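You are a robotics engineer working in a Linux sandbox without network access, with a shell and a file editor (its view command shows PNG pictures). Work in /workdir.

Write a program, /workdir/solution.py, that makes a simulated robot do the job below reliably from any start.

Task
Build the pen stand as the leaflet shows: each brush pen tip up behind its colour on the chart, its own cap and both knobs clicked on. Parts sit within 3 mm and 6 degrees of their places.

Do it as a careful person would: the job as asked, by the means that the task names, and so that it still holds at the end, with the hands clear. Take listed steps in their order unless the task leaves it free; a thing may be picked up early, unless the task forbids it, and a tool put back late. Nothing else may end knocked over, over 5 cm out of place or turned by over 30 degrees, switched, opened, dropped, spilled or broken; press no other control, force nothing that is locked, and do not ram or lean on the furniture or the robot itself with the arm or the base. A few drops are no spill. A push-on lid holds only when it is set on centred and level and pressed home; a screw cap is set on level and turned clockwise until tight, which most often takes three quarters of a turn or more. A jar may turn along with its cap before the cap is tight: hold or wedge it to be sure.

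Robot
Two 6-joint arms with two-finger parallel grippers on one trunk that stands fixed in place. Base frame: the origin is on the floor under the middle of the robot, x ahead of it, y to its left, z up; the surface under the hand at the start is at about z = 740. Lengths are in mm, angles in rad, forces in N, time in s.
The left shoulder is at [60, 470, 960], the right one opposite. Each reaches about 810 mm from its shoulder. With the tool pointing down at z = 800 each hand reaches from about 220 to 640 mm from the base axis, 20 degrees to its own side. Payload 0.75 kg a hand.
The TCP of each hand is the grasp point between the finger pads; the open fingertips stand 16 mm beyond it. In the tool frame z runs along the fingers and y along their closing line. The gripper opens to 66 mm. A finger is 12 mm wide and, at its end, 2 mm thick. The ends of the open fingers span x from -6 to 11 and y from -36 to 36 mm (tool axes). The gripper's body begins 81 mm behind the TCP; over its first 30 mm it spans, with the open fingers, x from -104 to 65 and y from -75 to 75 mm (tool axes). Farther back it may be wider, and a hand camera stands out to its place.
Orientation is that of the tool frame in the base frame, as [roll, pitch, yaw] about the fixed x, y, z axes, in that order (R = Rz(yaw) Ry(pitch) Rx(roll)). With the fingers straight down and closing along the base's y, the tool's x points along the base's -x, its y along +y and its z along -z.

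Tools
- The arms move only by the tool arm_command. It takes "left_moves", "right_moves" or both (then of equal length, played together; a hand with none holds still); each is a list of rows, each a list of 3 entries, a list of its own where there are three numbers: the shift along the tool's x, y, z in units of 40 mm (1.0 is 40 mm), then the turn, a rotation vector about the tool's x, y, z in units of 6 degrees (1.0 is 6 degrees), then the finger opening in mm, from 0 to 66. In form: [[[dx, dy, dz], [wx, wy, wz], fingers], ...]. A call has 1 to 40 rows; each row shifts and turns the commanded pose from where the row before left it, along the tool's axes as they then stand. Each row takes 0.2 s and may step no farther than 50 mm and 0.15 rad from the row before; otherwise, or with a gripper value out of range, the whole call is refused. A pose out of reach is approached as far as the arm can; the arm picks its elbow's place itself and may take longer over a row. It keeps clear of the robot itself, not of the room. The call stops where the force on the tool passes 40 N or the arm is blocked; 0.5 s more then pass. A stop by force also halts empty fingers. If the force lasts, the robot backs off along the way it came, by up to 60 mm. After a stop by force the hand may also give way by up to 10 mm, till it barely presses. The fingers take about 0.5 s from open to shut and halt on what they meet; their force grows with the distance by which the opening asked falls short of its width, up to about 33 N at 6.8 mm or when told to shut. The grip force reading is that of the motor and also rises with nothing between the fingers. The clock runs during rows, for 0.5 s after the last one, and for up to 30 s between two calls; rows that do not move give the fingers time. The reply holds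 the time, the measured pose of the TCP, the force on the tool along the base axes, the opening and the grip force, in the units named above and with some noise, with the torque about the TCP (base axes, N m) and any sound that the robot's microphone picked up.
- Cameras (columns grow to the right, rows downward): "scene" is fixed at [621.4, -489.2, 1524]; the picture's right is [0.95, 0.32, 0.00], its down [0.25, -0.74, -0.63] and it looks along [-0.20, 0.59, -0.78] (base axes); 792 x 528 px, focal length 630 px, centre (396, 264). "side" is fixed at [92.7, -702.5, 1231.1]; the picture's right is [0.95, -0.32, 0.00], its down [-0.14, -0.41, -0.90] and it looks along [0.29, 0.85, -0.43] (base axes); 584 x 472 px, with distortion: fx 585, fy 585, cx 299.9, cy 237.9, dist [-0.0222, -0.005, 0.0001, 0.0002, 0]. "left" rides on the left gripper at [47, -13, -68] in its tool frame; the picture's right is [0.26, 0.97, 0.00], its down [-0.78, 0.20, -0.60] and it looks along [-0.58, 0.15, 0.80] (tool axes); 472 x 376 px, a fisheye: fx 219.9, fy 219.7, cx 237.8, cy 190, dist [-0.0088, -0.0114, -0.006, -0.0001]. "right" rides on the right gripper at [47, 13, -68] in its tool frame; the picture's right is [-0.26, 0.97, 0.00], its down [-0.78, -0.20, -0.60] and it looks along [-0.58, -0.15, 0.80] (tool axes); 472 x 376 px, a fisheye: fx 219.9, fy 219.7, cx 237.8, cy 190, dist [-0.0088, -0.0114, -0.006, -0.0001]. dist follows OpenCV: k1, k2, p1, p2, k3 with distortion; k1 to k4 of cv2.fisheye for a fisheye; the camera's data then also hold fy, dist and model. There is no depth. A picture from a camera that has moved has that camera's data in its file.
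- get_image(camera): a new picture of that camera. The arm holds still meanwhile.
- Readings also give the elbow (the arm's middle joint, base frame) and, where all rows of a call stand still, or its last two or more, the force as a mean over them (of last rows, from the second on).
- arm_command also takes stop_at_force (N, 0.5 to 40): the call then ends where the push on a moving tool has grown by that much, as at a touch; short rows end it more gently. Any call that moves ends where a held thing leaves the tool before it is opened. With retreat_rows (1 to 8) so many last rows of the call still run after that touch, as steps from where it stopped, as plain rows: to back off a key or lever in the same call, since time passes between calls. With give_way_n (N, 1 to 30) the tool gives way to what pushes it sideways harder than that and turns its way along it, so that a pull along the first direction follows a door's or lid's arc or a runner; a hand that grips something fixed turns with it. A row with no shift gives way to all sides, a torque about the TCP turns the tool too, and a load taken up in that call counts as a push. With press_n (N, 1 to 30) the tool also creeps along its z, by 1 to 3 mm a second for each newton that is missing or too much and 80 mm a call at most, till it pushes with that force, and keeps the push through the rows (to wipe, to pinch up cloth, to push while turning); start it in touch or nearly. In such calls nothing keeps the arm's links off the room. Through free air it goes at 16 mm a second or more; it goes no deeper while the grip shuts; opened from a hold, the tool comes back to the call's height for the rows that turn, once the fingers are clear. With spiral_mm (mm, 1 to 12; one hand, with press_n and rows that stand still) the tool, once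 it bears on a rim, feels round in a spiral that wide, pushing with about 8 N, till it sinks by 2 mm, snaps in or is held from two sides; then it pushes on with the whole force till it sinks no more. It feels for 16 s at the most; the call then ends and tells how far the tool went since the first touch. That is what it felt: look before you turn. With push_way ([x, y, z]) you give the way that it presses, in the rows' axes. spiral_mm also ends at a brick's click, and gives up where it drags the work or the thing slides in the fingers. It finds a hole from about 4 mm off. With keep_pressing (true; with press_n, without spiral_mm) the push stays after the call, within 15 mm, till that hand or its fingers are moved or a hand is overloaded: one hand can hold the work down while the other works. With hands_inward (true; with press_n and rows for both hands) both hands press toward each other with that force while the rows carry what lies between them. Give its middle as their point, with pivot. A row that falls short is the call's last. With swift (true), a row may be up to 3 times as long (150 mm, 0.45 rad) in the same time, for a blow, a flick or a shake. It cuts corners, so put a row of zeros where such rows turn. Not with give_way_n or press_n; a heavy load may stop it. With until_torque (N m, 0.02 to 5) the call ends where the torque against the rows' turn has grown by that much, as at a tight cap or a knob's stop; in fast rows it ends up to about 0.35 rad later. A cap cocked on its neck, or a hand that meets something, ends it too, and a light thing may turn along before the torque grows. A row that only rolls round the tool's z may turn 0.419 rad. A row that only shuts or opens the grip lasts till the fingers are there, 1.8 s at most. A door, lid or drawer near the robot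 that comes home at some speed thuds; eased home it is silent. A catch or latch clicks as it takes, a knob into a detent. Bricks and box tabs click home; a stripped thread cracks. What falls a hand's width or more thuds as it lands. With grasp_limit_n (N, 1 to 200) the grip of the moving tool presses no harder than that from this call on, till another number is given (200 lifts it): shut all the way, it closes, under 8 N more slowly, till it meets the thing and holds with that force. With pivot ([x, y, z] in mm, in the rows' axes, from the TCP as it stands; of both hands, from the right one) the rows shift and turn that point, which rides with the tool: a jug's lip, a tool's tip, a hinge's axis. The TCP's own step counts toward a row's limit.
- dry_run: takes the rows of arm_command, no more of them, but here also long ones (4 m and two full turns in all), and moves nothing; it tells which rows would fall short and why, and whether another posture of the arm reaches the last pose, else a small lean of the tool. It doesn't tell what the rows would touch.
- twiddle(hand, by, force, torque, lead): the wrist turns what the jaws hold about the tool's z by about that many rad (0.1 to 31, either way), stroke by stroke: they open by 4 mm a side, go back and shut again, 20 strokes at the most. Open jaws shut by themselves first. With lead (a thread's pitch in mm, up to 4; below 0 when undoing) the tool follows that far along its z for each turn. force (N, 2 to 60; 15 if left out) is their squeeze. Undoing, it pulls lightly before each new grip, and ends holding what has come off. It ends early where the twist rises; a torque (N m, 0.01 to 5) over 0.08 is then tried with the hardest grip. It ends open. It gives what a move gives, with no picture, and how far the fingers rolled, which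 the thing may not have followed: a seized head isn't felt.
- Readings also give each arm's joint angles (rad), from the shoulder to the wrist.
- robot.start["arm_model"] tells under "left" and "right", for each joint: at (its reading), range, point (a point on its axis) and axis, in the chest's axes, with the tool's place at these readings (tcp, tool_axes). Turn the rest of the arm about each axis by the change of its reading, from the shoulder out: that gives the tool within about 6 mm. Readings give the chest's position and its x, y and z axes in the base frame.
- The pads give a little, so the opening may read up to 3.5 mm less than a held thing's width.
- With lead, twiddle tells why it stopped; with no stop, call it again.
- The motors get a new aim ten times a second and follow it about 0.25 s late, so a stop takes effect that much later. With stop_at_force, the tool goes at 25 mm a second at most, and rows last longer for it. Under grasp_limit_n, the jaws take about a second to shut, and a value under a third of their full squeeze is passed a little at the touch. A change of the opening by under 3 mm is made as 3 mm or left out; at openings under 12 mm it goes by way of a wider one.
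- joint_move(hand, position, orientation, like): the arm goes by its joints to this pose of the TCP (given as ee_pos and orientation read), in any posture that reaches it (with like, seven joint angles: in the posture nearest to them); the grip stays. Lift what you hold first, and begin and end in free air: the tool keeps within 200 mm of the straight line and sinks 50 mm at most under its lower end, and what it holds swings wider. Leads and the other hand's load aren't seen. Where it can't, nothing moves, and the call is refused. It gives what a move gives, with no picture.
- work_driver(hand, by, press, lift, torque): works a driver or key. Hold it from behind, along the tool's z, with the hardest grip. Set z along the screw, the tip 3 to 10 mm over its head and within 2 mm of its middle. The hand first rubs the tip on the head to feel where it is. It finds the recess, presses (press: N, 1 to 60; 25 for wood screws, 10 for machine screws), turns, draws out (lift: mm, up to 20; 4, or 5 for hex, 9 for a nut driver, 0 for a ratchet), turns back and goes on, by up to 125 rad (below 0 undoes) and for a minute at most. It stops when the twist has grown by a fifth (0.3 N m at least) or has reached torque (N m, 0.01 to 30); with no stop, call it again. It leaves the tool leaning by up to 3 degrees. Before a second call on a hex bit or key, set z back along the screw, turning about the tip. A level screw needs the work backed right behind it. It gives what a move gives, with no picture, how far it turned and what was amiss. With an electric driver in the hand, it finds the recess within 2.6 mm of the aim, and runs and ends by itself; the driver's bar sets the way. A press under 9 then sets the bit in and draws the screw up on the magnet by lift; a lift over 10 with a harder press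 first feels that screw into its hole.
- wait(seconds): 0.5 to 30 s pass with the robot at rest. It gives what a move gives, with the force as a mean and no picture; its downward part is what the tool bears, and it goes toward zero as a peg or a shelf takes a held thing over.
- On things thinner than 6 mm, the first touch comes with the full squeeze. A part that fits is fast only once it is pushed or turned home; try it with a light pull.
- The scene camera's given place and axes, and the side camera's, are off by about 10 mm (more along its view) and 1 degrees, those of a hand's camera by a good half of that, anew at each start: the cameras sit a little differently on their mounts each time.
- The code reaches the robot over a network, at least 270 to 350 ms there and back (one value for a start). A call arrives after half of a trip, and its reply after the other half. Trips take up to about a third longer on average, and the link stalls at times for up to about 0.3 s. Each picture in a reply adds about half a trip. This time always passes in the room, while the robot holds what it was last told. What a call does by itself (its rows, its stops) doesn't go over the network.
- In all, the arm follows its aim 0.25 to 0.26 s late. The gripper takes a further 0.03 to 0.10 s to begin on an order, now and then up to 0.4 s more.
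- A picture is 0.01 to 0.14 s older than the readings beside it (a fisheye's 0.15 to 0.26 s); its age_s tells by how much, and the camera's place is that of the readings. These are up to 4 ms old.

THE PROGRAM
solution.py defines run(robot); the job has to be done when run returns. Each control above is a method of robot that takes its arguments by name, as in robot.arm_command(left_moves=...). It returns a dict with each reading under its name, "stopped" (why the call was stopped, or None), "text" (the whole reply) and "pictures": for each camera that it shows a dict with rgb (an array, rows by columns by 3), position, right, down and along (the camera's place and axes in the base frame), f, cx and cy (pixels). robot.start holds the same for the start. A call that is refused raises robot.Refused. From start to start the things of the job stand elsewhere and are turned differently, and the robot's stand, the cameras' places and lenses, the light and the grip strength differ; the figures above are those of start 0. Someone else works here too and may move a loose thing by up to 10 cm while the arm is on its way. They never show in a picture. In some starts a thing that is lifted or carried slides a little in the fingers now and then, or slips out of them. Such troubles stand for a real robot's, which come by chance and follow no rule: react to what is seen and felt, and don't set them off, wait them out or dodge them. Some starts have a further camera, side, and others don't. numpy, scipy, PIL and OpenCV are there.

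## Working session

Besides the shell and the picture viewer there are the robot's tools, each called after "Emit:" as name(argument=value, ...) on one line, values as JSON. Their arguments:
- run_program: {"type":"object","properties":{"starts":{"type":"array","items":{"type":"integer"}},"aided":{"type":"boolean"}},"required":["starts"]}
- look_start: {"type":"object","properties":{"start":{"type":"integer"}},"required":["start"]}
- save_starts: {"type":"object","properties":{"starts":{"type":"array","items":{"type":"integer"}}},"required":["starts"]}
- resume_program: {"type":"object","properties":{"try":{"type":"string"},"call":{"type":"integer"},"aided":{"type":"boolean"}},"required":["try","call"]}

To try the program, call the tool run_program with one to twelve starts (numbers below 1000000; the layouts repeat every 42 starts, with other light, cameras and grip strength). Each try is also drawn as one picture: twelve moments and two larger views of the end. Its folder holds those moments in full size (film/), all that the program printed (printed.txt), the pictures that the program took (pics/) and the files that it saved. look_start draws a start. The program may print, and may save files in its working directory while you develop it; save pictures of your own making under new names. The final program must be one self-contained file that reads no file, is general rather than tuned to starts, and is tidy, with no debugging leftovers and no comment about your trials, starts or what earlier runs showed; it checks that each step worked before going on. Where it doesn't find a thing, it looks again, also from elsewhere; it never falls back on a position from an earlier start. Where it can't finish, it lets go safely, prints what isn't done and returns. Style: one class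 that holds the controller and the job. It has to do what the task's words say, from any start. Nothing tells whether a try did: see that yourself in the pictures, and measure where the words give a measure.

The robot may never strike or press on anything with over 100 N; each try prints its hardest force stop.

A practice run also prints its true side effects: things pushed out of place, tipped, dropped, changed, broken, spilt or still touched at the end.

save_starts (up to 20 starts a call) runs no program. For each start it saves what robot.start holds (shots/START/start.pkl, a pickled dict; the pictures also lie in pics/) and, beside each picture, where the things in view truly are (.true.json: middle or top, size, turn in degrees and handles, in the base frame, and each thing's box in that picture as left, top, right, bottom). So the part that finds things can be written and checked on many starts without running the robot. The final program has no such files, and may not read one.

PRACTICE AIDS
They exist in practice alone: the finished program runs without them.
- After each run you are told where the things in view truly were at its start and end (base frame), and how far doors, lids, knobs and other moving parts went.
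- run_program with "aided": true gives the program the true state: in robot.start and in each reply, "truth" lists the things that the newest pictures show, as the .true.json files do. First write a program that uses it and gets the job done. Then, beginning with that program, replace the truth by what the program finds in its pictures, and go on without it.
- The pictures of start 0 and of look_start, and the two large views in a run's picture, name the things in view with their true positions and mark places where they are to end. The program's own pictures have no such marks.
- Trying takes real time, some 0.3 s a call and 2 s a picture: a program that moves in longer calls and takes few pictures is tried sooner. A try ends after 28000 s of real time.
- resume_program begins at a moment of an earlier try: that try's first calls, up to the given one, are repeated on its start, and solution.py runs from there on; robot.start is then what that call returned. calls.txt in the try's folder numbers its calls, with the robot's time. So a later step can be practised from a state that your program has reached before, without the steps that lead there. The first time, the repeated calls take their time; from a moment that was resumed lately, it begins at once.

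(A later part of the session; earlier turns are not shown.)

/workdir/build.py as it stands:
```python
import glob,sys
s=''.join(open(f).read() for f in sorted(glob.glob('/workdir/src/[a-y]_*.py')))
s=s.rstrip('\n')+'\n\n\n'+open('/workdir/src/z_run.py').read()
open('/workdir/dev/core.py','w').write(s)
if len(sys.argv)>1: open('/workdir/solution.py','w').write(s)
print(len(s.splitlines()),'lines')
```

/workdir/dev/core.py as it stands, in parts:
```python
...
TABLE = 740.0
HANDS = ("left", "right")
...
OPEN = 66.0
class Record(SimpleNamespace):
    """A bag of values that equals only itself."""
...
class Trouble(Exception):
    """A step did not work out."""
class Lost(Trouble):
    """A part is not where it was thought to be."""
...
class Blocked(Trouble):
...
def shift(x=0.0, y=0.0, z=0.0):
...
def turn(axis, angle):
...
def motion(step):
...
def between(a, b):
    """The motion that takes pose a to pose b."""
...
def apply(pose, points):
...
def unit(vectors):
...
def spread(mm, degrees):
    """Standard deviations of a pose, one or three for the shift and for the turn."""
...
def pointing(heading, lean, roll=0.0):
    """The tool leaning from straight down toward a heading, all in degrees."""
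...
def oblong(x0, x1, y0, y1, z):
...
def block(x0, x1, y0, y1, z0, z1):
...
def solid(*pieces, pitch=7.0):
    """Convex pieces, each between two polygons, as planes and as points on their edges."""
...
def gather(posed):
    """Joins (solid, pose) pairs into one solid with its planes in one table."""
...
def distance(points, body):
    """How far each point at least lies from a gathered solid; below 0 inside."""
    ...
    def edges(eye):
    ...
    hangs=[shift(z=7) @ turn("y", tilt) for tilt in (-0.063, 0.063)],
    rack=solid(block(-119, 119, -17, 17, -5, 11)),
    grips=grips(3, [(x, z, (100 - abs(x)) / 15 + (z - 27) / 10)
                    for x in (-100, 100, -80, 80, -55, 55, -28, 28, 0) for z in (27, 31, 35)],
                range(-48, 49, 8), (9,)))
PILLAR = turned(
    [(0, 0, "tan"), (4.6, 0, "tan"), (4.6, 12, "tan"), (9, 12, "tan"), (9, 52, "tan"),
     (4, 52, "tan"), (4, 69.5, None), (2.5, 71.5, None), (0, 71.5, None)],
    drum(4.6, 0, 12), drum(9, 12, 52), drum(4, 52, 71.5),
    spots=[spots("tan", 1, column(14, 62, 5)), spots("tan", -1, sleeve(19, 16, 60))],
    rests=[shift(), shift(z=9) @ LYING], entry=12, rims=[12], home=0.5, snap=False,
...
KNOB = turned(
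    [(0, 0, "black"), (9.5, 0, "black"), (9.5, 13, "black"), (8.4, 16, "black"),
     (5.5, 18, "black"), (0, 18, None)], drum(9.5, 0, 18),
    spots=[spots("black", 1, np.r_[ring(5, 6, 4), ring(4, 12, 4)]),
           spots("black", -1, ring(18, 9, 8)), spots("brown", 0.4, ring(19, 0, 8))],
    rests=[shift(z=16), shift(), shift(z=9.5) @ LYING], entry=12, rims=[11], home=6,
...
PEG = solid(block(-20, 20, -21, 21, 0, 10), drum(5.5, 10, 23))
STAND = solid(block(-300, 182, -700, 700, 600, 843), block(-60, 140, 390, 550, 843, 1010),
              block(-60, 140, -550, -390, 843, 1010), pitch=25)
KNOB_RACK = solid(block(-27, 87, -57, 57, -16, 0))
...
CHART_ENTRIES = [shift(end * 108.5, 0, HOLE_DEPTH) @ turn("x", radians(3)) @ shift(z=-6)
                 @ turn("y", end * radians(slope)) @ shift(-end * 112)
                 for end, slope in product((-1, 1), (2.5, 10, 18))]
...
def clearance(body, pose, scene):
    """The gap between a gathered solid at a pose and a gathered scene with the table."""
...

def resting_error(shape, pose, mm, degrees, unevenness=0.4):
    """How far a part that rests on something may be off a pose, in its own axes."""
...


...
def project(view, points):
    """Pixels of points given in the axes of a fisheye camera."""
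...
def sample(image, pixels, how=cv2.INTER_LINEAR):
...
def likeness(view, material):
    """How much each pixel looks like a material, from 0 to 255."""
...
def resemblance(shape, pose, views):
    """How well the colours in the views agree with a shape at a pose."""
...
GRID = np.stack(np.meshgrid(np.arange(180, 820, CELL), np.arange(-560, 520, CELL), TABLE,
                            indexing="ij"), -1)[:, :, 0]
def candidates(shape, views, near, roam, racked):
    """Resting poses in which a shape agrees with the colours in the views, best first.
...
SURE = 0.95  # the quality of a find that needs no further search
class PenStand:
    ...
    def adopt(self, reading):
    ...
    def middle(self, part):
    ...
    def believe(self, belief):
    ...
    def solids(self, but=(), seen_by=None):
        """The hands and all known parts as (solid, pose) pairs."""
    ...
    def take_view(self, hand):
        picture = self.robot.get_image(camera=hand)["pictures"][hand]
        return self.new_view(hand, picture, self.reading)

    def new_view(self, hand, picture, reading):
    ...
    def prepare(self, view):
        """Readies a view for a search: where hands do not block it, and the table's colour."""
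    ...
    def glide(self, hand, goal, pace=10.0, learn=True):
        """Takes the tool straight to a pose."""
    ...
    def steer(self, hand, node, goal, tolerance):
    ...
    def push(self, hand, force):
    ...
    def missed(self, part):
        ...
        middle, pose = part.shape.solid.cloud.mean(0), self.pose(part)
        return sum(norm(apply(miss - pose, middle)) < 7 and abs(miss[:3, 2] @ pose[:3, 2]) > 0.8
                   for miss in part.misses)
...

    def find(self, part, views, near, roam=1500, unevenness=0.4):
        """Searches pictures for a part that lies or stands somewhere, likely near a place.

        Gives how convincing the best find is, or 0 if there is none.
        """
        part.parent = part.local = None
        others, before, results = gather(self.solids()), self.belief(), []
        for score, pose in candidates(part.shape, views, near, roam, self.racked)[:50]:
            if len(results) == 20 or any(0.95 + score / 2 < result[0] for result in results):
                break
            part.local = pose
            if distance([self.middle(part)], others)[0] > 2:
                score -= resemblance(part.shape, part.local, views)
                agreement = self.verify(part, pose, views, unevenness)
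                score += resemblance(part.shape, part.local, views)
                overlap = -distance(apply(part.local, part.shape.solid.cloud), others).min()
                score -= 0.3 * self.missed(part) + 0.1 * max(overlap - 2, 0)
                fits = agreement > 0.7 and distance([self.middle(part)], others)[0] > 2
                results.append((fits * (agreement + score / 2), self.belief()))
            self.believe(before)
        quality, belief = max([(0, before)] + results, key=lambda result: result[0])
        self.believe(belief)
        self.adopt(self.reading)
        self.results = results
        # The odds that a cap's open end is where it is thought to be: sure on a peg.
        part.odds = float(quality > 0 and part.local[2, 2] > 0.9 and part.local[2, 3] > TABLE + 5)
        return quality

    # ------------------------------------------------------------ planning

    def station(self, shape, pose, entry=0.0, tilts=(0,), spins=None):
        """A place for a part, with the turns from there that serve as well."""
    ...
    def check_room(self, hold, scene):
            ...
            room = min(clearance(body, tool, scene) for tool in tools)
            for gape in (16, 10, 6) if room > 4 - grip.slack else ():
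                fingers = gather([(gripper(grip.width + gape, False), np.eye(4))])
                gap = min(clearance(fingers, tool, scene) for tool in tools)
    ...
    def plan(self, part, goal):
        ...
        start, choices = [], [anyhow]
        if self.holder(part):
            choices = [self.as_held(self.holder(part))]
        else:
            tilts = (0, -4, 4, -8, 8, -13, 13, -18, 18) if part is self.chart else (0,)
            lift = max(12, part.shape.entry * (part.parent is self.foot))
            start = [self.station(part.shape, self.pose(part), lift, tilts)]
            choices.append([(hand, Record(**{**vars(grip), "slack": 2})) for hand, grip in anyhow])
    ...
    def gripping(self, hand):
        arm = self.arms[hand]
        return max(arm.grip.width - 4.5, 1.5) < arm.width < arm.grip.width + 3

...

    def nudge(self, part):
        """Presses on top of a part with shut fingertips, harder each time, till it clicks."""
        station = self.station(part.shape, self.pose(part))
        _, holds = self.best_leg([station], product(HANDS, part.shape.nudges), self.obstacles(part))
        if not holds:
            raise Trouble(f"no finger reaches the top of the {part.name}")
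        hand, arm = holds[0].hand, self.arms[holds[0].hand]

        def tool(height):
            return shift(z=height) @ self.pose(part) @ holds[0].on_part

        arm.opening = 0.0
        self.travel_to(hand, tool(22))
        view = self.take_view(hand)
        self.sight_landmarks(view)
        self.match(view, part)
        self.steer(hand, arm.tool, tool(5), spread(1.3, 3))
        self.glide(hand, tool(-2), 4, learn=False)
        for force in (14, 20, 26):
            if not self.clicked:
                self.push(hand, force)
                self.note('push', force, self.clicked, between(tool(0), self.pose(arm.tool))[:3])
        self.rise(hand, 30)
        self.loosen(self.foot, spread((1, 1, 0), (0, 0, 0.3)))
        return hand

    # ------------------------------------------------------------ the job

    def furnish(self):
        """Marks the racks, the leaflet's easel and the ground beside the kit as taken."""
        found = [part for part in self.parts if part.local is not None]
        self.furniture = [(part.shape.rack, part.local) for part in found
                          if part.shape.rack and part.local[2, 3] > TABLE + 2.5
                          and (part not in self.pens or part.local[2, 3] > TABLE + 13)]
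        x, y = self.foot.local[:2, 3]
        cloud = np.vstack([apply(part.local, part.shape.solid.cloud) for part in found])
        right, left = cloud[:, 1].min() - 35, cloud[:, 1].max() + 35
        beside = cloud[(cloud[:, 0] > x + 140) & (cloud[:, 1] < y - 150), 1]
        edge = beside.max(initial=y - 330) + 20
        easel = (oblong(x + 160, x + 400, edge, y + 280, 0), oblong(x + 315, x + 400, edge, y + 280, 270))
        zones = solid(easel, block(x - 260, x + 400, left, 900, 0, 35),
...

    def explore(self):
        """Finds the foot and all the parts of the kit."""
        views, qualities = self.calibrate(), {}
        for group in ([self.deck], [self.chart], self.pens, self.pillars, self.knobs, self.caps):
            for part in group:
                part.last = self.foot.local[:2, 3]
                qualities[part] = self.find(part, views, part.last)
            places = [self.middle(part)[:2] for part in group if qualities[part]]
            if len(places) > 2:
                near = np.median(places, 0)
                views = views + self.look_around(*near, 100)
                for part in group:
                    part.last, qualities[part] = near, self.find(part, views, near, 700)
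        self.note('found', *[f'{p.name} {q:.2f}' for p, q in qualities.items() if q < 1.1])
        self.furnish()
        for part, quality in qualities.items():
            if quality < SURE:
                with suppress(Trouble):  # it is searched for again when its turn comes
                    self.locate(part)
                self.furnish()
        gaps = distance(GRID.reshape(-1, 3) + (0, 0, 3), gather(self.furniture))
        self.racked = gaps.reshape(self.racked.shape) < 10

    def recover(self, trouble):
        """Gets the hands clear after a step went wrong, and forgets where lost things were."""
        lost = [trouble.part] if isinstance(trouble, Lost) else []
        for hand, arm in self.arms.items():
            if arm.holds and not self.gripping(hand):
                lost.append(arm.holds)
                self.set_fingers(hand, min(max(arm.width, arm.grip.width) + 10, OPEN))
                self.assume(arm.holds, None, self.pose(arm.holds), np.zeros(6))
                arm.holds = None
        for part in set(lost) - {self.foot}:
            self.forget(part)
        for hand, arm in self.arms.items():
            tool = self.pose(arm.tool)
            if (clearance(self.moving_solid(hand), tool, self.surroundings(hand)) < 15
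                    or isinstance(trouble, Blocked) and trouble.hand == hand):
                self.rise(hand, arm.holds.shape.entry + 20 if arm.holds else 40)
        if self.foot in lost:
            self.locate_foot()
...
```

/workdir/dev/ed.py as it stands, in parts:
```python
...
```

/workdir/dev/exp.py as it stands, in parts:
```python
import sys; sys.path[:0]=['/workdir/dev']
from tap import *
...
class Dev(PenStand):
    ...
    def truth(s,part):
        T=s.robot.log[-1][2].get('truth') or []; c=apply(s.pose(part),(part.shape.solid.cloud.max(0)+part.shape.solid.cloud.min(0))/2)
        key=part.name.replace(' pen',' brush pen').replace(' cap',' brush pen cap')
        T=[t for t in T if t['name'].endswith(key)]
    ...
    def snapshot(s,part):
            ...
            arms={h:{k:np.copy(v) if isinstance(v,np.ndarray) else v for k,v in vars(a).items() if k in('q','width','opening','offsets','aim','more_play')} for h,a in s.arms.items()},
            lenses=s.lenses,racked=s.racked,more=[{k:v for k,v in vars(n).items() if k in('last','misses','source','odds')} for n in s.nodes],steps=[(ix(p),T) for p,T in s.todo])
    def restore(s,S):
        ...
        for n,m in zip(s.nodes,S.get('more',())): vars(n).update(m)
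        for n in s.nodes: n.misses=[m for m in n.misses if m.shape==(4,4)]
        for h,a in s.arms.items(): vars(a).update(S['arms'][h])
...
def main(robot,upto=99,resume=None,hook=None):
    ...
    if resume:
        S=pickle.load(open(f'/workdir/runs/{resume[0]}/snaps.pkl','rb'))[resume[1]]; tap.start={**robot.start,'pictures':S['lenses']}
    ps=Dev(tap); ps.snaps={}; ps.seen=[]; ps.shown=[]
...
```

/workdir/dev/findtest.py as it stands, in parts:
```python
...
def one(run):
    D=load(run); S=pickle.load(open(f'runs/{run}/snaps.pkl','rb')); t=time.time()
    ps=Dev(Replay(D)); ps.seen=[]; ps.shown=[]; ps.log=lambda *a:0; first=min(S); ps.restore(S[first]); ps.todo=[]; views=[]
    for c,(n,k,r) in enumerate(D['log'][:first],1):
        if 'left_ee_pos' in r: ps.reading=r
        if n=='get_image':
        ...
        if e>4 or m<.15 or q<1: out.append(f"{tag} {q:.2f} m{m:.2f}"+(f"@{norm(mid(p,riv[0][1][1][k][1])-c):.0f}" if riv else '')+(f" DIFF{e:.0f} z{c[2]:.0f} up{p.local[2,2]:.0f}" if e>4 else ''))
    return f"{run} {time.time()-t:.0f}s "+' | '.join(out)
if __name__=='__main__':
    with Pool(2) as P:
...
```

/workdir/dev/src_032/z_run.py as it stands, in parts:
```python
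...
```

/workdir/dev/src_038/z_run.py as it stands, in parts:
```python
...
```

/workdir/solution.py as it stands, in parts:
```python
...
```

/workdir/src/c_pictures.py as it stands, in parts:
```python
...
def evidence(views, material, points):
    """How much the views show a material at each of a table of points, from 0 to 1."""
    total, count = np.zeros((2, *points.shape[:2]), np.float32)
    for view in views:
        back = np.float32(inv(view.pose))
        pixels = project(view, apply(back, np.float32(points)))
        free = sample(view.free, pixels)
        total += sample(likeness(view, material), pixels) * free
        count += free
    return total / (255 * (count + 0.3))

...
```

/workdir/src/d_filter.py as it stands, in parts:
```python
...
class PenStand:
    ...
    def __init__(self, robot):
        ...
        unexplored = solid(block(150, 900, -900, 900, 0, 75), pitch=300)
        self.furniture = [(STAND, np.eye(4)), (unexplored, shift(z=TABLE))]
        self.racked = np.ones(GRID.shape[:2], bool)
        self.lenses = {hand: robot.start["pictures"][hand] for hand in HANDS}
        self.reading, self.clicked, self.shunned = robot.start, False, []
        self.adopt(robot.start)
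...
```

```bash
cd /workdir; cp -r src dev/src_041; cat > /tmp/e2.py <<'EOF'
import sys; sys.path[:0]=['/workdir/dev']
from ed import *
method('find','''
    def find(self, part, views, near, roam=1500, unevenness=0.4):
        """Searches pictures for a part that lies or stands somewhere, likely near a place.

        Gives how convincing the best find is, or 0 if there is none.
        """
        shape, part.parent, part.local = part.shape, None, None
        others, before, results = gather(self.solids()), self.belief(), []

        def overlap(pose):
            return -distance(apply(pose, shape.solid.cloud), others).min()

        for score, guess in candidates(shape, views, near, roam, self.racked)[:70]:
            if len(results) >= 20 or any(0.95 + score / 2 < result[0] for result in results):
                break
            score -= resemblance(shape, guess, views)
            for pose in ways_round(shape, guess) if overlap(guess) < 5 + unevenness / 2 else ():
                agreement = self.verify(part, pose, views, unevenness)
                colours = score + resemblance(shape, part.local, views)
                doubts = 0.15 * self.missed(part) + 0.05 * max(overlap(part.local) - 2, 0)
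                fits = agreement > 0.7 and distance([self.middle(part)], others)[0] > 2
                results.append((fits * (agreement + colours / 2 - doubts), self.belief()))
                self.believe(before)
        quality, belief = max([(0, before)] + results, key=lambda result: result[0])
        self.believe(belief)
        self.adopt(self.reading)
        self.results = results
        # The odds that a cap's open end is where it is thought to be: sure on a peg.
        part.odds = float(quality > 0 and part.local[2, 2] > 0.9 and part.local[2, 3] > TABLE + 5)
        return quality
''')
sub('''def resting_error(''','''def ways_round(shape, pose):
    """A pose, and the same end for end where a lying part looks much alike that way."""
    lying = abs(pose[2, 2]) < 0.8
    return [pose] + [pose @ shift(z=length) @ turn("x", np.pi)
                     for other, length in ((PILLAR, 64), (KNOB, 17)) if lying and shape is other]


def resting_error(''')
sub('''and abs(miss[:3, 2] @ pose[:3, 2]) > 0.8''','''and miss[:3, 2] @ pose[:3, 2] > 0.8''')
method('explore','''
    def explore(self):
        """Finds the foot and all the parts of the kit."""
        views, qualities = self.calibrate(), {}

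        def search(part):
            roam = 700 if part in self.pens + self.caps else 1500
            qualities[part] = self.find(part, views, part.last, roam)

        for group in ([self.deck], [self.chart], self.pens, self.caps, self.pillars, self.knobs):
            for part in group:
                part.last = self.foot.local[:2, 3]
                qualities[part] = self.find(part, views, part.last)
            places = [self.middle(part)[:2] for part in group if qualities[part]]
            if len(places) > 2:
                near = np.median(places, 0)
                views += self.look_around(*near, 100)
                for part in group:
                    part.last = near
                    search(part)
        # One part may have been taken for another: of the doubtful ones, the best find goes first.
        doubtful = [part for part, quality in qualities.items() if quality < SURE + 0.15]
        if len(doubtful) > 1:
            for part in doubtful:
                part.local = None
            before = self.belief()
            for part in doubtful:
                search(part)
                self.believe(before)
            for part in sorted(doubtful, key=qualities.get, reverse=True):
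                search(part)
        self.note('found', *[f'{p.name} {q:.2f}' for p, q in qualities.items() if q < 1.1])
        self.furnish()
        for part, quality in qualities.items():
            if quality < SURE:
                with suppress(Trouble):  # it is searched for again when its turn comes
                    self.locate(part)
                self.furnish()
        gaps = distance(GRID.reshape(-1, 3) + (0, 0, 3), gather(self.furniture))
        self.racked = gaps.reshape(self.racked.shape) < 10
''')
EOF
python3 /tmp/e2.py; python3 build.py
cat > dev/exptest.py <<'EOF'
import sys; sys.path[:0]=['/workdir/dev']
from exp import *
from multiprocessing import Pool
import core
def mid(p,T): c=p.shape.solid.cloud; return apply(T,(c.max(0)+c.min(0))/2)
def setup(run):
    D=load(run); S=pickle.load(open(f'runs/{run}/snaps.pkl','rb'))
    ps=Dev(Replay(D)); ps.seen=[]; ps.shown=[]; ps.log=lambda *a:0; first=min(S); F,R=ps.furniture,ps.racked; ps.restore(S[first]); ps.todo=[]; views=[]
    ps.furniture,ps.racked=F,R
    for c,(n,k,r) in enumerate(D['log'][:first],1):
        if 'left_ee_pos' in r: ps.reading=r
        if n=='get_image' and len(views)<26:
            ps.adopt(ps.reading); hand=k['camera']; views.append(ps.prepare(ps.new_view(hand,unpack(r)['pictures'][hand],ps.reading)))
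    was={p:p.local for p in ps.parts}
    for p in ps.parts[1:]: p.local=None
    return ps,D,views,was
def one(run):
    t=time.time(); ps,D,views,was=setup(run); extra=[views[20:23],views[23:26]]
    ps.calibrate=lambda:views[:12]; ps.look_around=lambda *a:extra.pop(0); ps.locate=lambda p:None
    Q={}; f0=ps.find
    def find(p,*a): Q[p]=f0(p,*a); return Q[p]
    ps.find=find; ps.explore(); out=[]
    T=util.truth(int(run.split('start')[1])%42); off=mid(ps.foot,ps.foot.local)-T[0]['centre']
    for p in ps.parts[1:]:
        if p.local is None: out.append(p.name+' MISSING'); continue
        key=p.name.replace(' pen',' brush pen').replace(' cap',' brush pen cap'); tt=[np.array(t['centre'])+off for t in T if t['name'].endswith(key)]
        e=min(norm(mid(p,p.local)-c) for c in tt) if tt else norm(mid(p,p.local)-mid(p,was[p]))*2 if was[p] is not None else 99
        if e>9 or Q[p]<1.1 or (p in ps.pillars and p.local[2,2]<.8): out.append(f"{p.name} {Q[p]:.2f}"+(f" OFF{e:.0f}" if e>9 else '')+(f" ax{p.local[:3,2].round(1)}" if p in ps.pillars and p.local[2,2]<.8 else ''))
    return f"{run} {time.time()-t:.0f}s "+' | '.join(out)
if __name__=='__main__':
    with Pool(2) as P:
        for s in P.imap(one,sys.argv[1:]): print(s,flush=True)
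EOF
python3 dev/exptest.py 041_start33 040_start33 041_start51 034_start9 041_start72 041_start45
```

```text
2191 lines
041_start33 40s pillar MISSING
040_start33 41s pillar MISSING
041_start51 41s pillar 1.23 ax[-0.4 -0.9  0. ]
034_start9 36s pillar 1.25 ax[-0.4 -0.9  0. ]
041_start72 83s orange pen 1.05 | pink pen 1.01
041_start45 39s 
```

```bash
cd /workdir; cat > /tmp/f33.py <<'EOF'
import sys; sys.path[:0]=['/workdir/dev']
from exptest import *
import core
def evidence2(views, material, points):
    total, count = np.zeros((2, *points.shape[:2]), np.float32)
    for view in views:
        seen = apply(np.float32(inv(view.pose)), np.float32(points))
        pixels = project(view, seen)
        weight = sample(view.free, pixels) * (300**2 / (seen**2).sum(-1))**PW
        total += sample(likeness(view, material), pixels) * weight
        count += weight
    return total / (255 * (count + 0.3))
for run in ('041_start33','040_start33'):
  ps,D,views,was=setup(run); views=views[:12]+views[20:26]
  for p in ps.parts[1:]:
    if p is not ps.pillars[1]: p.local=was[p]
  p=ps.pillars[1]; others=gather(ps.solids())
  for PW in (0,1,2):
    core.evidence=evidence2
    C=candidates(PILLAR,views,ps.foot.local[:2,3],1500,ps.racked); k=0
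    for i,(sc,T) in enumerate(C[:200]):
        ok=distance(apply(T,PILLAR.solid.cloud),others).min()>-5; k+=ok
        if norm(T[:2,3]-(664,-203))<12 and T[2,2]>.9:
            b=ps.belief(); a=ps.verify(p,T,views,.4); print(run,PW,i,k,round(sc,2),T[:3,3],round(a,2),[round(r or 0,2) for n,r in ps.shown[-8:]],round(C[0][0],2)); ps.believe(b); ps.shown=[]
EOF
python3 /tmp/f33.py
```

```text
041_start33 0 36 37 0.49 [ 666. -200.  740.] 0.86 [np.float64(0.86), np.float64(0.96), np.float64(0.92), 0, np.float64(0.57)] 0.83
041_start33 1 8 9 0.58 [ 660. -203.  740.] 0.86 [np.float64(0.86), np.float64(0.97), np.float64(0.91), 0, np.float64(0.58)] 0.86
041_start33 2 4 5 0.67 [ 660. -203.  740.] 0.85 [np.float64(0.85), np.float64(0.96), np.float64(0.92), 0, np.float64(0.6)] 0.9
040_start33 0 35 36 0.49 [ 666. -206.  740.] 0.85 [np.float64(0.88), np.float64(0.96), np.float64(0.9), 0, np.float64(0.55)] 0.82
040_start33 1 8 9 0.59 [ 666. -206.  740.] 0.85 [np.float64(0.86), np.float64(0.96), np.float64(0.91), 0, np.float64(0.53)] 0.85
040_start33 2 4 5 0.68 [ 660. -203.  740.] 0.85 [np.float64(0.86), np.float64(0.96), np.float64(0.9), 0, np.float64(0.57)] 0.89
```

```bash
cd /workdir; cat > /tmp/e3.py <<'EOF'
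import sys; sys.path[:0]=['/workdir/dev']
from ed import *
sub('''    """How much the views show a material at each of a table of points, from 0 to 1."""
''','''    """How much the views, near ones above all, show a material at a table of points: 0 to 1."""
''')
sub('''        back = np.float32(inv(view.pose))
        pixels = project(view, apply(back, np.float32(points)))
        free = sample(view.free, pixels)
        total += sample(likeness(view, material), pixels) * free
        count += free
''','''        rays = apply(np.float32(inv(view.pose)), np.float32(points))
        pixels = project(view, rays)
        weight = sample(view.free, pixels) * 300 ** 2 / (rays ** 2).sum(-1)
        total += sample(likeness(view, material), pixels) * weight
        count += weight
''')
sub("if len(results) >= 20 or","if len(results) >= 26 or")
EOF
python3 /tmp/e3.py; python3 build.py; (nohup python3 dev/exptest.py $(cd runs; ls -d 041_* 040_* 038_* 034_* 033_*) > /tmp/exptest1.txt 2>&1 &); sleep 2; grep -n "hangs\|nudges" src/*.py | cut -c1-140
```

```text
2191 lines
src/b_shapes.py:179:def nudges(height):
src/b_shapes.py:224:    hangs=[shift(z=19.5)] + [shift(z=10) @ turn("y", tilt) for tilt in (-0.075, 0.075)],
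src/b_shapes.py:234:    hangs=[shift(z=7) @ turn("y", tilt) for tilt in (-0.063, 0.063)],
src/b_shapes.py:245:    pecks=0, rack=None, hangs=[shift(z=12)],
src/b_shapes.py:257:    snap=True, pecks=2, stopovers=[shift()], hangs=[shift(z=11)], rack=None, nudges=nudges(18),
src/b_shapes.py:266:    snap=False, pecks=2, stopovers=laid_down(68, 7, (-50, 0, 50)), hangs=[shift(z=14)],
src/b_shapes.py:276:    rims=[8], home=8, snap=True, pecks=1, rack=None, nudges=nudges(36), hangs=[shift(z=8)],
src/h_work.py:298:        _, holds = self.best_leg([station], product(HANDS, part.shape.nudges), self.obstacles(part))
src/i_job.py:184:        """Checks by sight whether a part sits at its place or hangs above it."""
src/i_job.py:203:            for hang in (np.eye(4), *part.shape.hangs):
```

```bash
cd /workdir; cat > /tmp/e4.py <<'EOF'
import sys; sys.path[:0]=['/workdir/dev']
from ed import *
# the chart's nudge
sub('''    rack=solid(block(-119, 119, -17, 17, -5, 11)),
''','''    rack=solid(block(-119, 119, -17, 17, -5, 11)),
    nudges=[Record(pose=shift(end * 122, 0, 29) @ turn("y", end * radians(lean))
                   @ pointing(90, across, roll) @ shift(-3.5, 0, -15),
                   width=0, slack=0, cost=(lean / 40) ** 2 + (across / 30) ** 2)
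            for end, lean, across, roll
            in product((-1, 1), (0, 15, 30, 45), range(-40, 41, 10), (0, 180))],
''')
method('nudge','''
    def nudge(self, part):
        """Gets a part home with shut fingertips. Gives the hand that did so.

        A knob or a cap is pressed on its top, harder each time, till it clicks.
        The chart is pushed along its slot by its raised end, which then drops in.
        """
        pose, nudges = self.pose(part), part.shape.nudges
        downhill = -np.sign(pose[2, 0])
        if part is self.chart:
            nudges = [nudge for nudge in nudges if nudge.pose[0, 3] * downhill < 0]
        _, holds = self.best_leg([self.station(part.shape, pose)], product(HANDS, nudges),
                                 self.obstacles(part))
        if not holds:
            raise Trouble(f"no finger reaches the {part.name}")
        hand, arm = holds[0].hand, self.arms[holds[0].hand]

        def tool(height, along=0.0):
            return shift(z=height) @ self.pose(part) @ shift(along) @ holds[0].on_part

        arm.opening = 0.0
        self.travel_to(hand, tool(25))
        view = self.take_view(hand)
        self.sight_landmarks(view)
        self.match(view, part)
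        if part is self.chart:
            for height in (15, 0):
                self.steer(hand, arm.tool, tool(height), spread(1.8, 3))
            for along in (7, 14):
                self.glide(hand, tool(0, downhill * along), 4)
                self.note('push', along, between(tool(0), self.pose(arm.tool))[:3])
        else:
            self.steer(hand, arm.tool, tool(5), spread(1.3, 3))
            self.glide(hand, tool(-2), 4, learn=False)
            for force in (14, 20, 26):
                if not self.clicked:
                    self.push(hand, force)
                    self.note('push', force, self.clicked, between(tool(0), self.pose(arm.tool))[:3])
        self.rise(hand, 30)
        self.loosen(self.foot, spread((1, 1, 0), (0, 0, 0.3)))
        return hand
''')
method('take','''
    def examine(self, part, hand, least):
        """Fits a part that is about to be taken, either way round. Gives the share of its edges."""
        errors = [resting_error(part.shape, self.pose(part), *sizes)
                  for sizes in ((1, 0.7, 0.2), (7, 3, 0.2), (7, 3, 6))]
        view, before, fits = self.take_view(hand), self.belief(), []
        for local in ways_round(part.shape, part.local):
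            self.believe(before)
            part.local = local
            fits.append((self.refit(view, part, errors, least), self.belief()))
        if (fits[-1][0] or 0) > max(fits[0][0] or 0, least) + 0.06:
            raise Trouble(f"the {part.name} lies the other way round")
        self.believe(fits[0][1])
        return fits[0][0]

    def take(self, part, hold):
        """Looks at a part from close by, grips it and lifts it."""
        hand, arm, width = hold.hand, self.arms[hold.hand], hold.grip.width

        def tool(way):
            return self.backed_off(self.pose(part) @ hold.on_part, way)

        arm.opening = min(width + 30, OPEN)
        self.travel_to(hand, tool(55))
        least = 0.45 if part is self.chart else 0.55  # the chart shows edge-on
        shares = [self.examine(part, hand, least)]
        arm.opening = width + hold.gape
        if shares[0] is None or shares[0] >= least:
            self.glide(hand, tool(22), 12)
            shares.append(self.match(self.take_view(hand), part, least))
        shares = [share for share in shares if share is not None]
        self.note('look', part, shares)
        if max(shares, default=0) < least + 0.15 or min(shares) < least:
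            part.misses.append(self.pose(part))
            raise Lost(part)
        for way, tolerance in ((22, spread((5, 3, 6), 3)), (0, spread((1.8, 1.5, 1.5), 2))):
            off = self.steer(hand, arm.tool, tool(way), tolerance)
            self.note('off', way, np.r_[off[:3], np.degrees(off[3:])])
            if (abs(off) > np.maximum(2.2 * tolerance, spread((0, 0.4 * hold.gape, 0), 0))).any():
                self.stalls += 1
                raise Trouble(f"the {hand} hand does not get to the {part.name}")
        self.grasp(part, hold)
        low = self.pose(arm.tool)
        self.rise(hand, hold.station.entry + 8)
        if (self.pose(arm.tool) - low)[2, 3] < 7:
            self.glide(hand, low, learn=False)
            self.release(hand, hold.gape)
            raise Trouble(f"the {part.name} is stuck")
        self.track(hand, landmarks=False)

    def grasp(self, part, hold):
        """Shuts the fingers on a part, which they draw into their middle."""
        arm = self.arms[hold.hand]
        self.set_fingers(hold.hand, 0)
        part.source = self.pose(part)
        held = inv(self.pose(arm.tool)) @ self.pose(part) @ hold.spin
        off = between(inv(hold.grip.pose), held) * (1, 0, 1, 0, 1, 0)
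        self.assume(part, arm.tool, inv(hold.grip.pose) @ motion(off), np.zeros(6))
        arm.holds, arm.grip = part, hold.grip
        self.check_grip(hold.hand)
        self.allow_slip(hold.hand, 0.7, 1.0, sideways=0.3)
''')
sub("max(arm.grip.width - 4.5, 1.5)","max(arm.grip.width - 3.8, 1.2)")
sub('''            for gape in (16, 10, 6) if room > 4 - grip.slack else ():
''','''            # Where a hand has been held up before, narrower fingers may get through.
            for gape in (16, 10, 6)[self.stalls % 3:] if room > 4 - grip.slack else ():
''')
sub("self.reading, self.clicked, self.shunned = robot.start, False, []","self.reading, self.clicked, self.shunned, self.stalls = robot.start, False, [], 0")
sub('''            tilts = (0, -4, 4, -8, 8, -13, 13, -18, 18) if part is self.chart else (0,)
''','''            tilts = (0, -4, 4, -8, 8, -13, 13, -18, 18) if part is self.chart else (0,)
            tilts = tilts[:3] if part.parent else tilts  # more would wedge it in the foot
''')
method('furnish','''
    def fence(self, points):
        """The leaflet's easel and the ground beside the kit, which reaches to these points."""
        kit = self.kit = np.vstack([self.kit, points])
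        x, y, _ = kit[0]
        right, left = kit[:, 1].min() - 35, kit[:, 1].max() + 35
        edge = kit[(kit[:, 0] > x + 140) & (kit[:, 1] < y - 150), 1].max(initial=y - 330) + 20
        easel = (oblong(x + 160, x + 400, edge, y + 280, 0),
                 oblong(x + 315, x + 400, edge, y + 280, 270))
        return solid(easel, block(x - 260, x + 400, left, 900, 0, 35),
                     block(x - 30, x + 400, left + 40, 900, 0, 115),
                     block(x - 260, x + 400, -900, right, 0, 40),
                     block(x + 40, x + 400, -900, right, 0, 60),
                     block(x + 10, x + 400, -900, np.clip(right, y - 438, y - 400), 0, 95),
                     pitch=20), shift(z=TABLE)

    def furnish(self):
        """Marks what stands round the kit, and the racks under its parts, as taken."""
        found = [part for part in self.parts if part.local is not None]
        self.kit = self.foot.local[None, :3, 3]
        cloud = np.vstack([apply(part.local, part.shape.solid.cloud) for part in found])
        self.furniture = [self.fence(cloud), (STAND, np.eye(4))]
        self.furniture += [(part.shape.rack, part.local) for part in found if part.shape.rack
                           and part.local[2, 3] > TABLE + (13 if part in self.pens else 2.5)]
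        knobs = [knob.local[:3, 3] for knob in self.knobs
                 if knob in found and knob.local[2, 3] > TABLE + 10]
        if len(knobs) == 2:
            dx, dy, _ = (knobs[0] - knobs[1]) * np.sign(knobs[0][1] - knobs[1][1])
            self.furniture.append((KNOB_RACK,
                                   shift(*np.mean(knobs, 0)) @ turn("z", -np.arctan2(dx, dy))))
        caps = np.array([cap.local[:2, 3] for cap in self.caps
                         if cap in found and cap.local[2, 2] > 0.9 and cap.local[2, 3] > TABLE + 5])
        if len(caps) > 1:
            caps = caps[np.argsort(caps[:, 1])]
            way, span = unit(caps[-1] - caps[0]), round(norm(caps[-1] - caps[0]) / 40)
            for k in range(span - 6, 7):
                self.furniture.append((PEG, shift(*caps[0] + 40 * k * way, TABLE)
                                       @ turn("z", -np.arctan2(*way))))
''')
sub("self.furniture = [(STAND, np.eye(4)), (unexplored, shift(z=TABLE))]","self.furniture, self.kit = [(unexplored, shift(z=TABLE)), (STAND, np.eye(4))], None")
method('install','''
    def settle(self, part, seat, hand):
        """Gives whether a part is home, after a nudge if it has not clicked or the chart hangs."""
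        done = self.seated(part, seat, hand)
        if part.shape.snap and not self.clicked:
            return self.seated(part, seat, self.nudge(part))
        for _ in range(3):
            if part is self.chart and not done:
                done = self.seated(part, seat, self.nudge(part))
        return done

    def install(self, part, place):
        """Takes a part to its place on the foot, over stopovers and mishaps."""
        self.shunned, self.stalls = [], 0
        for _ in range(14):
            if part.local is None:
                self.locate(part)
            if part in self.caps and part.odds < 1:
                self.orient(part)
            goal = self.station(part.shape, self.pose(self.foot) @ place, part.shape.entry,
                                spins=CHART_ENTRIES if part is self.chart else None)
            hold = self.plan(part, goal)
            if not hold and not part.parent:
                if not self.missed(part):  # something else may have been taken for it
                    part.misses.append(part.local)
                    self.forget(part)
                    continue
                self.furniture[0] = self.fence(apply(part.local, part.shape.solid.cloud))
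                hold = self.plan(part, goal)
            if not hold:
                raise Trouble(f"no grip takes the {part.name} to its place")
            self.note('plan', part, hold, hold.station is goal)
            try:
                if not self.holder(part):
                    self.take(part, hold)
                    continue
                self.put(part, hold)
                seat = place if part is self.chart else place @ hold.spin
                if hold.station is not goal:
                    continue
                if self.settle(part, seat, hold.hand):
                    return
            except (Trouble, self.robot.Refused) as trouble:
                self.note('TROUBLE', trouble)
                self.recover(trouble)
            self.shunned.append(hold)
        raise Trouble(f"the {part.name} does not get to its place")
''')
sub('''        if self.holder(part):
            raise Trouble(f"there is no place to put the {part.name} down")
''','''        if self.holder(part):  # as a last resort, it is set down on whatever is below
            tool, body = self.pose(self.arms[hand].tool), self.moving_solid(hand)
            drop = next(drop for drop in range(0, 900, 3)
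                        if clearance(body, shift(z=-drop) @ tool, scene) < 2)
            with suppress(Trouble):
                self.glide(hand, shift(z=-drop) @ tool, learn=False)
            self.release(hand, 12)
''')
EOF
python3 /tmp/e4.py; python3 - <<'EOF'
s=open('/workdir/dev/exp.py').read()
s=s.replace("racked=s.racked,more","racked=s.racked,kit=s.kit,more")
s=s.replace("        for n in s.nodes: n.misses=[m","""        s.kit=S.get('kit')
        if s.kit is None:
            s.furniture=sorted(s.furniture,key=lambda x:len(x[0].planes)!=6); s.kit=np.vstack([s.foot.local[None,:3,3]]+[apply(s.pose(p),p.shape.solid.cloud) for p in s.parts if p.local is not None])
        for n in s.nodes: n.misses=[m""")
open('/workdir/dev/exp.py','w').write(s)
EOF
python3 build.py; python3 - <<'EOF'
import sys; sys.path[:0]=['/workdir/dev']
from exp import *
for r in ('041_start45','041_start51','041_start33'): print(r,sorted(pickle.load(open(f'/workdir/runs/{r}/snaps.pkl','rb'))))
EOF
cat /tmp/exptest1.txt
```

```text
2258 lines
041_start45 [56, 102, 127, 149, 192, 226]
041_start51 [56, 105, 422]
041_start33 [100, 132, 181]
033_start1 49s 
033_start13 47s pink cap 1.15 OFF18
```

```bash
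cat /tmp/exptest1.txt; pgrep -af exptest; cd /workdir; ls; wc -l src/*; cat solution.py; cat build.py
```

```text
033_start1 49s 
033_start13 47s pink cap 1.15 OFF18
033_start19 47s green cap 1.26 OFF18
033_start2 38s 
033_start3 64s 
033_start4 51s pink pen 1.10
033_start7 46s 
033_start9 42s pillar 1.28 ax[-0.4 -0.9  0. ]
034_start10 49s 
034_start12 73s orange cap 1.10 | pink cap 0.94 OFF19
034_start16 59s pink cap 1.02
034_start19 49s 
034_start23 53s pink cap 1.11 OFF19
034_start30 59s pink pen 1.08
034_start8 39s pink cap 1.26 OFF20
034_start9 40s pillar 1.29 ax[-0.4 -0.9  0. ]
__pycache__
build.py
dev
pics
runs
shots
solution.py
src
start0
util.py
v
   203 src/a_geometry.py
   350 src/b_shapes.py
   236 src/c_pictures.py
   247 src/d_filter.py
   224 src/e_motion.py
   149 src/f_find.py
   151 src/g_plan.py
   358 src/h_work.py
   337 src/i_job.py
     2 src/z_run.py
  2257 total
import sys; sys.path[:0]=['/workdir/dev']
from exp import *
def run(robot): main(robot,upto=99)
import glob,sys
s=''.join(open(f).read() for f in sorted(glob.glob('/workdir/src/[a-y]_*.py')))
s=s.rstrip('\n')+'\n\n\n'+open('/workdir/src/z_run.py').read()
open('/workdir/dev/core.py','w').write(s)
if len(sys.argv)>1: open('/workdir/solution.py','w').write(s)
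print(len(s.splitlines()),'lines')
```

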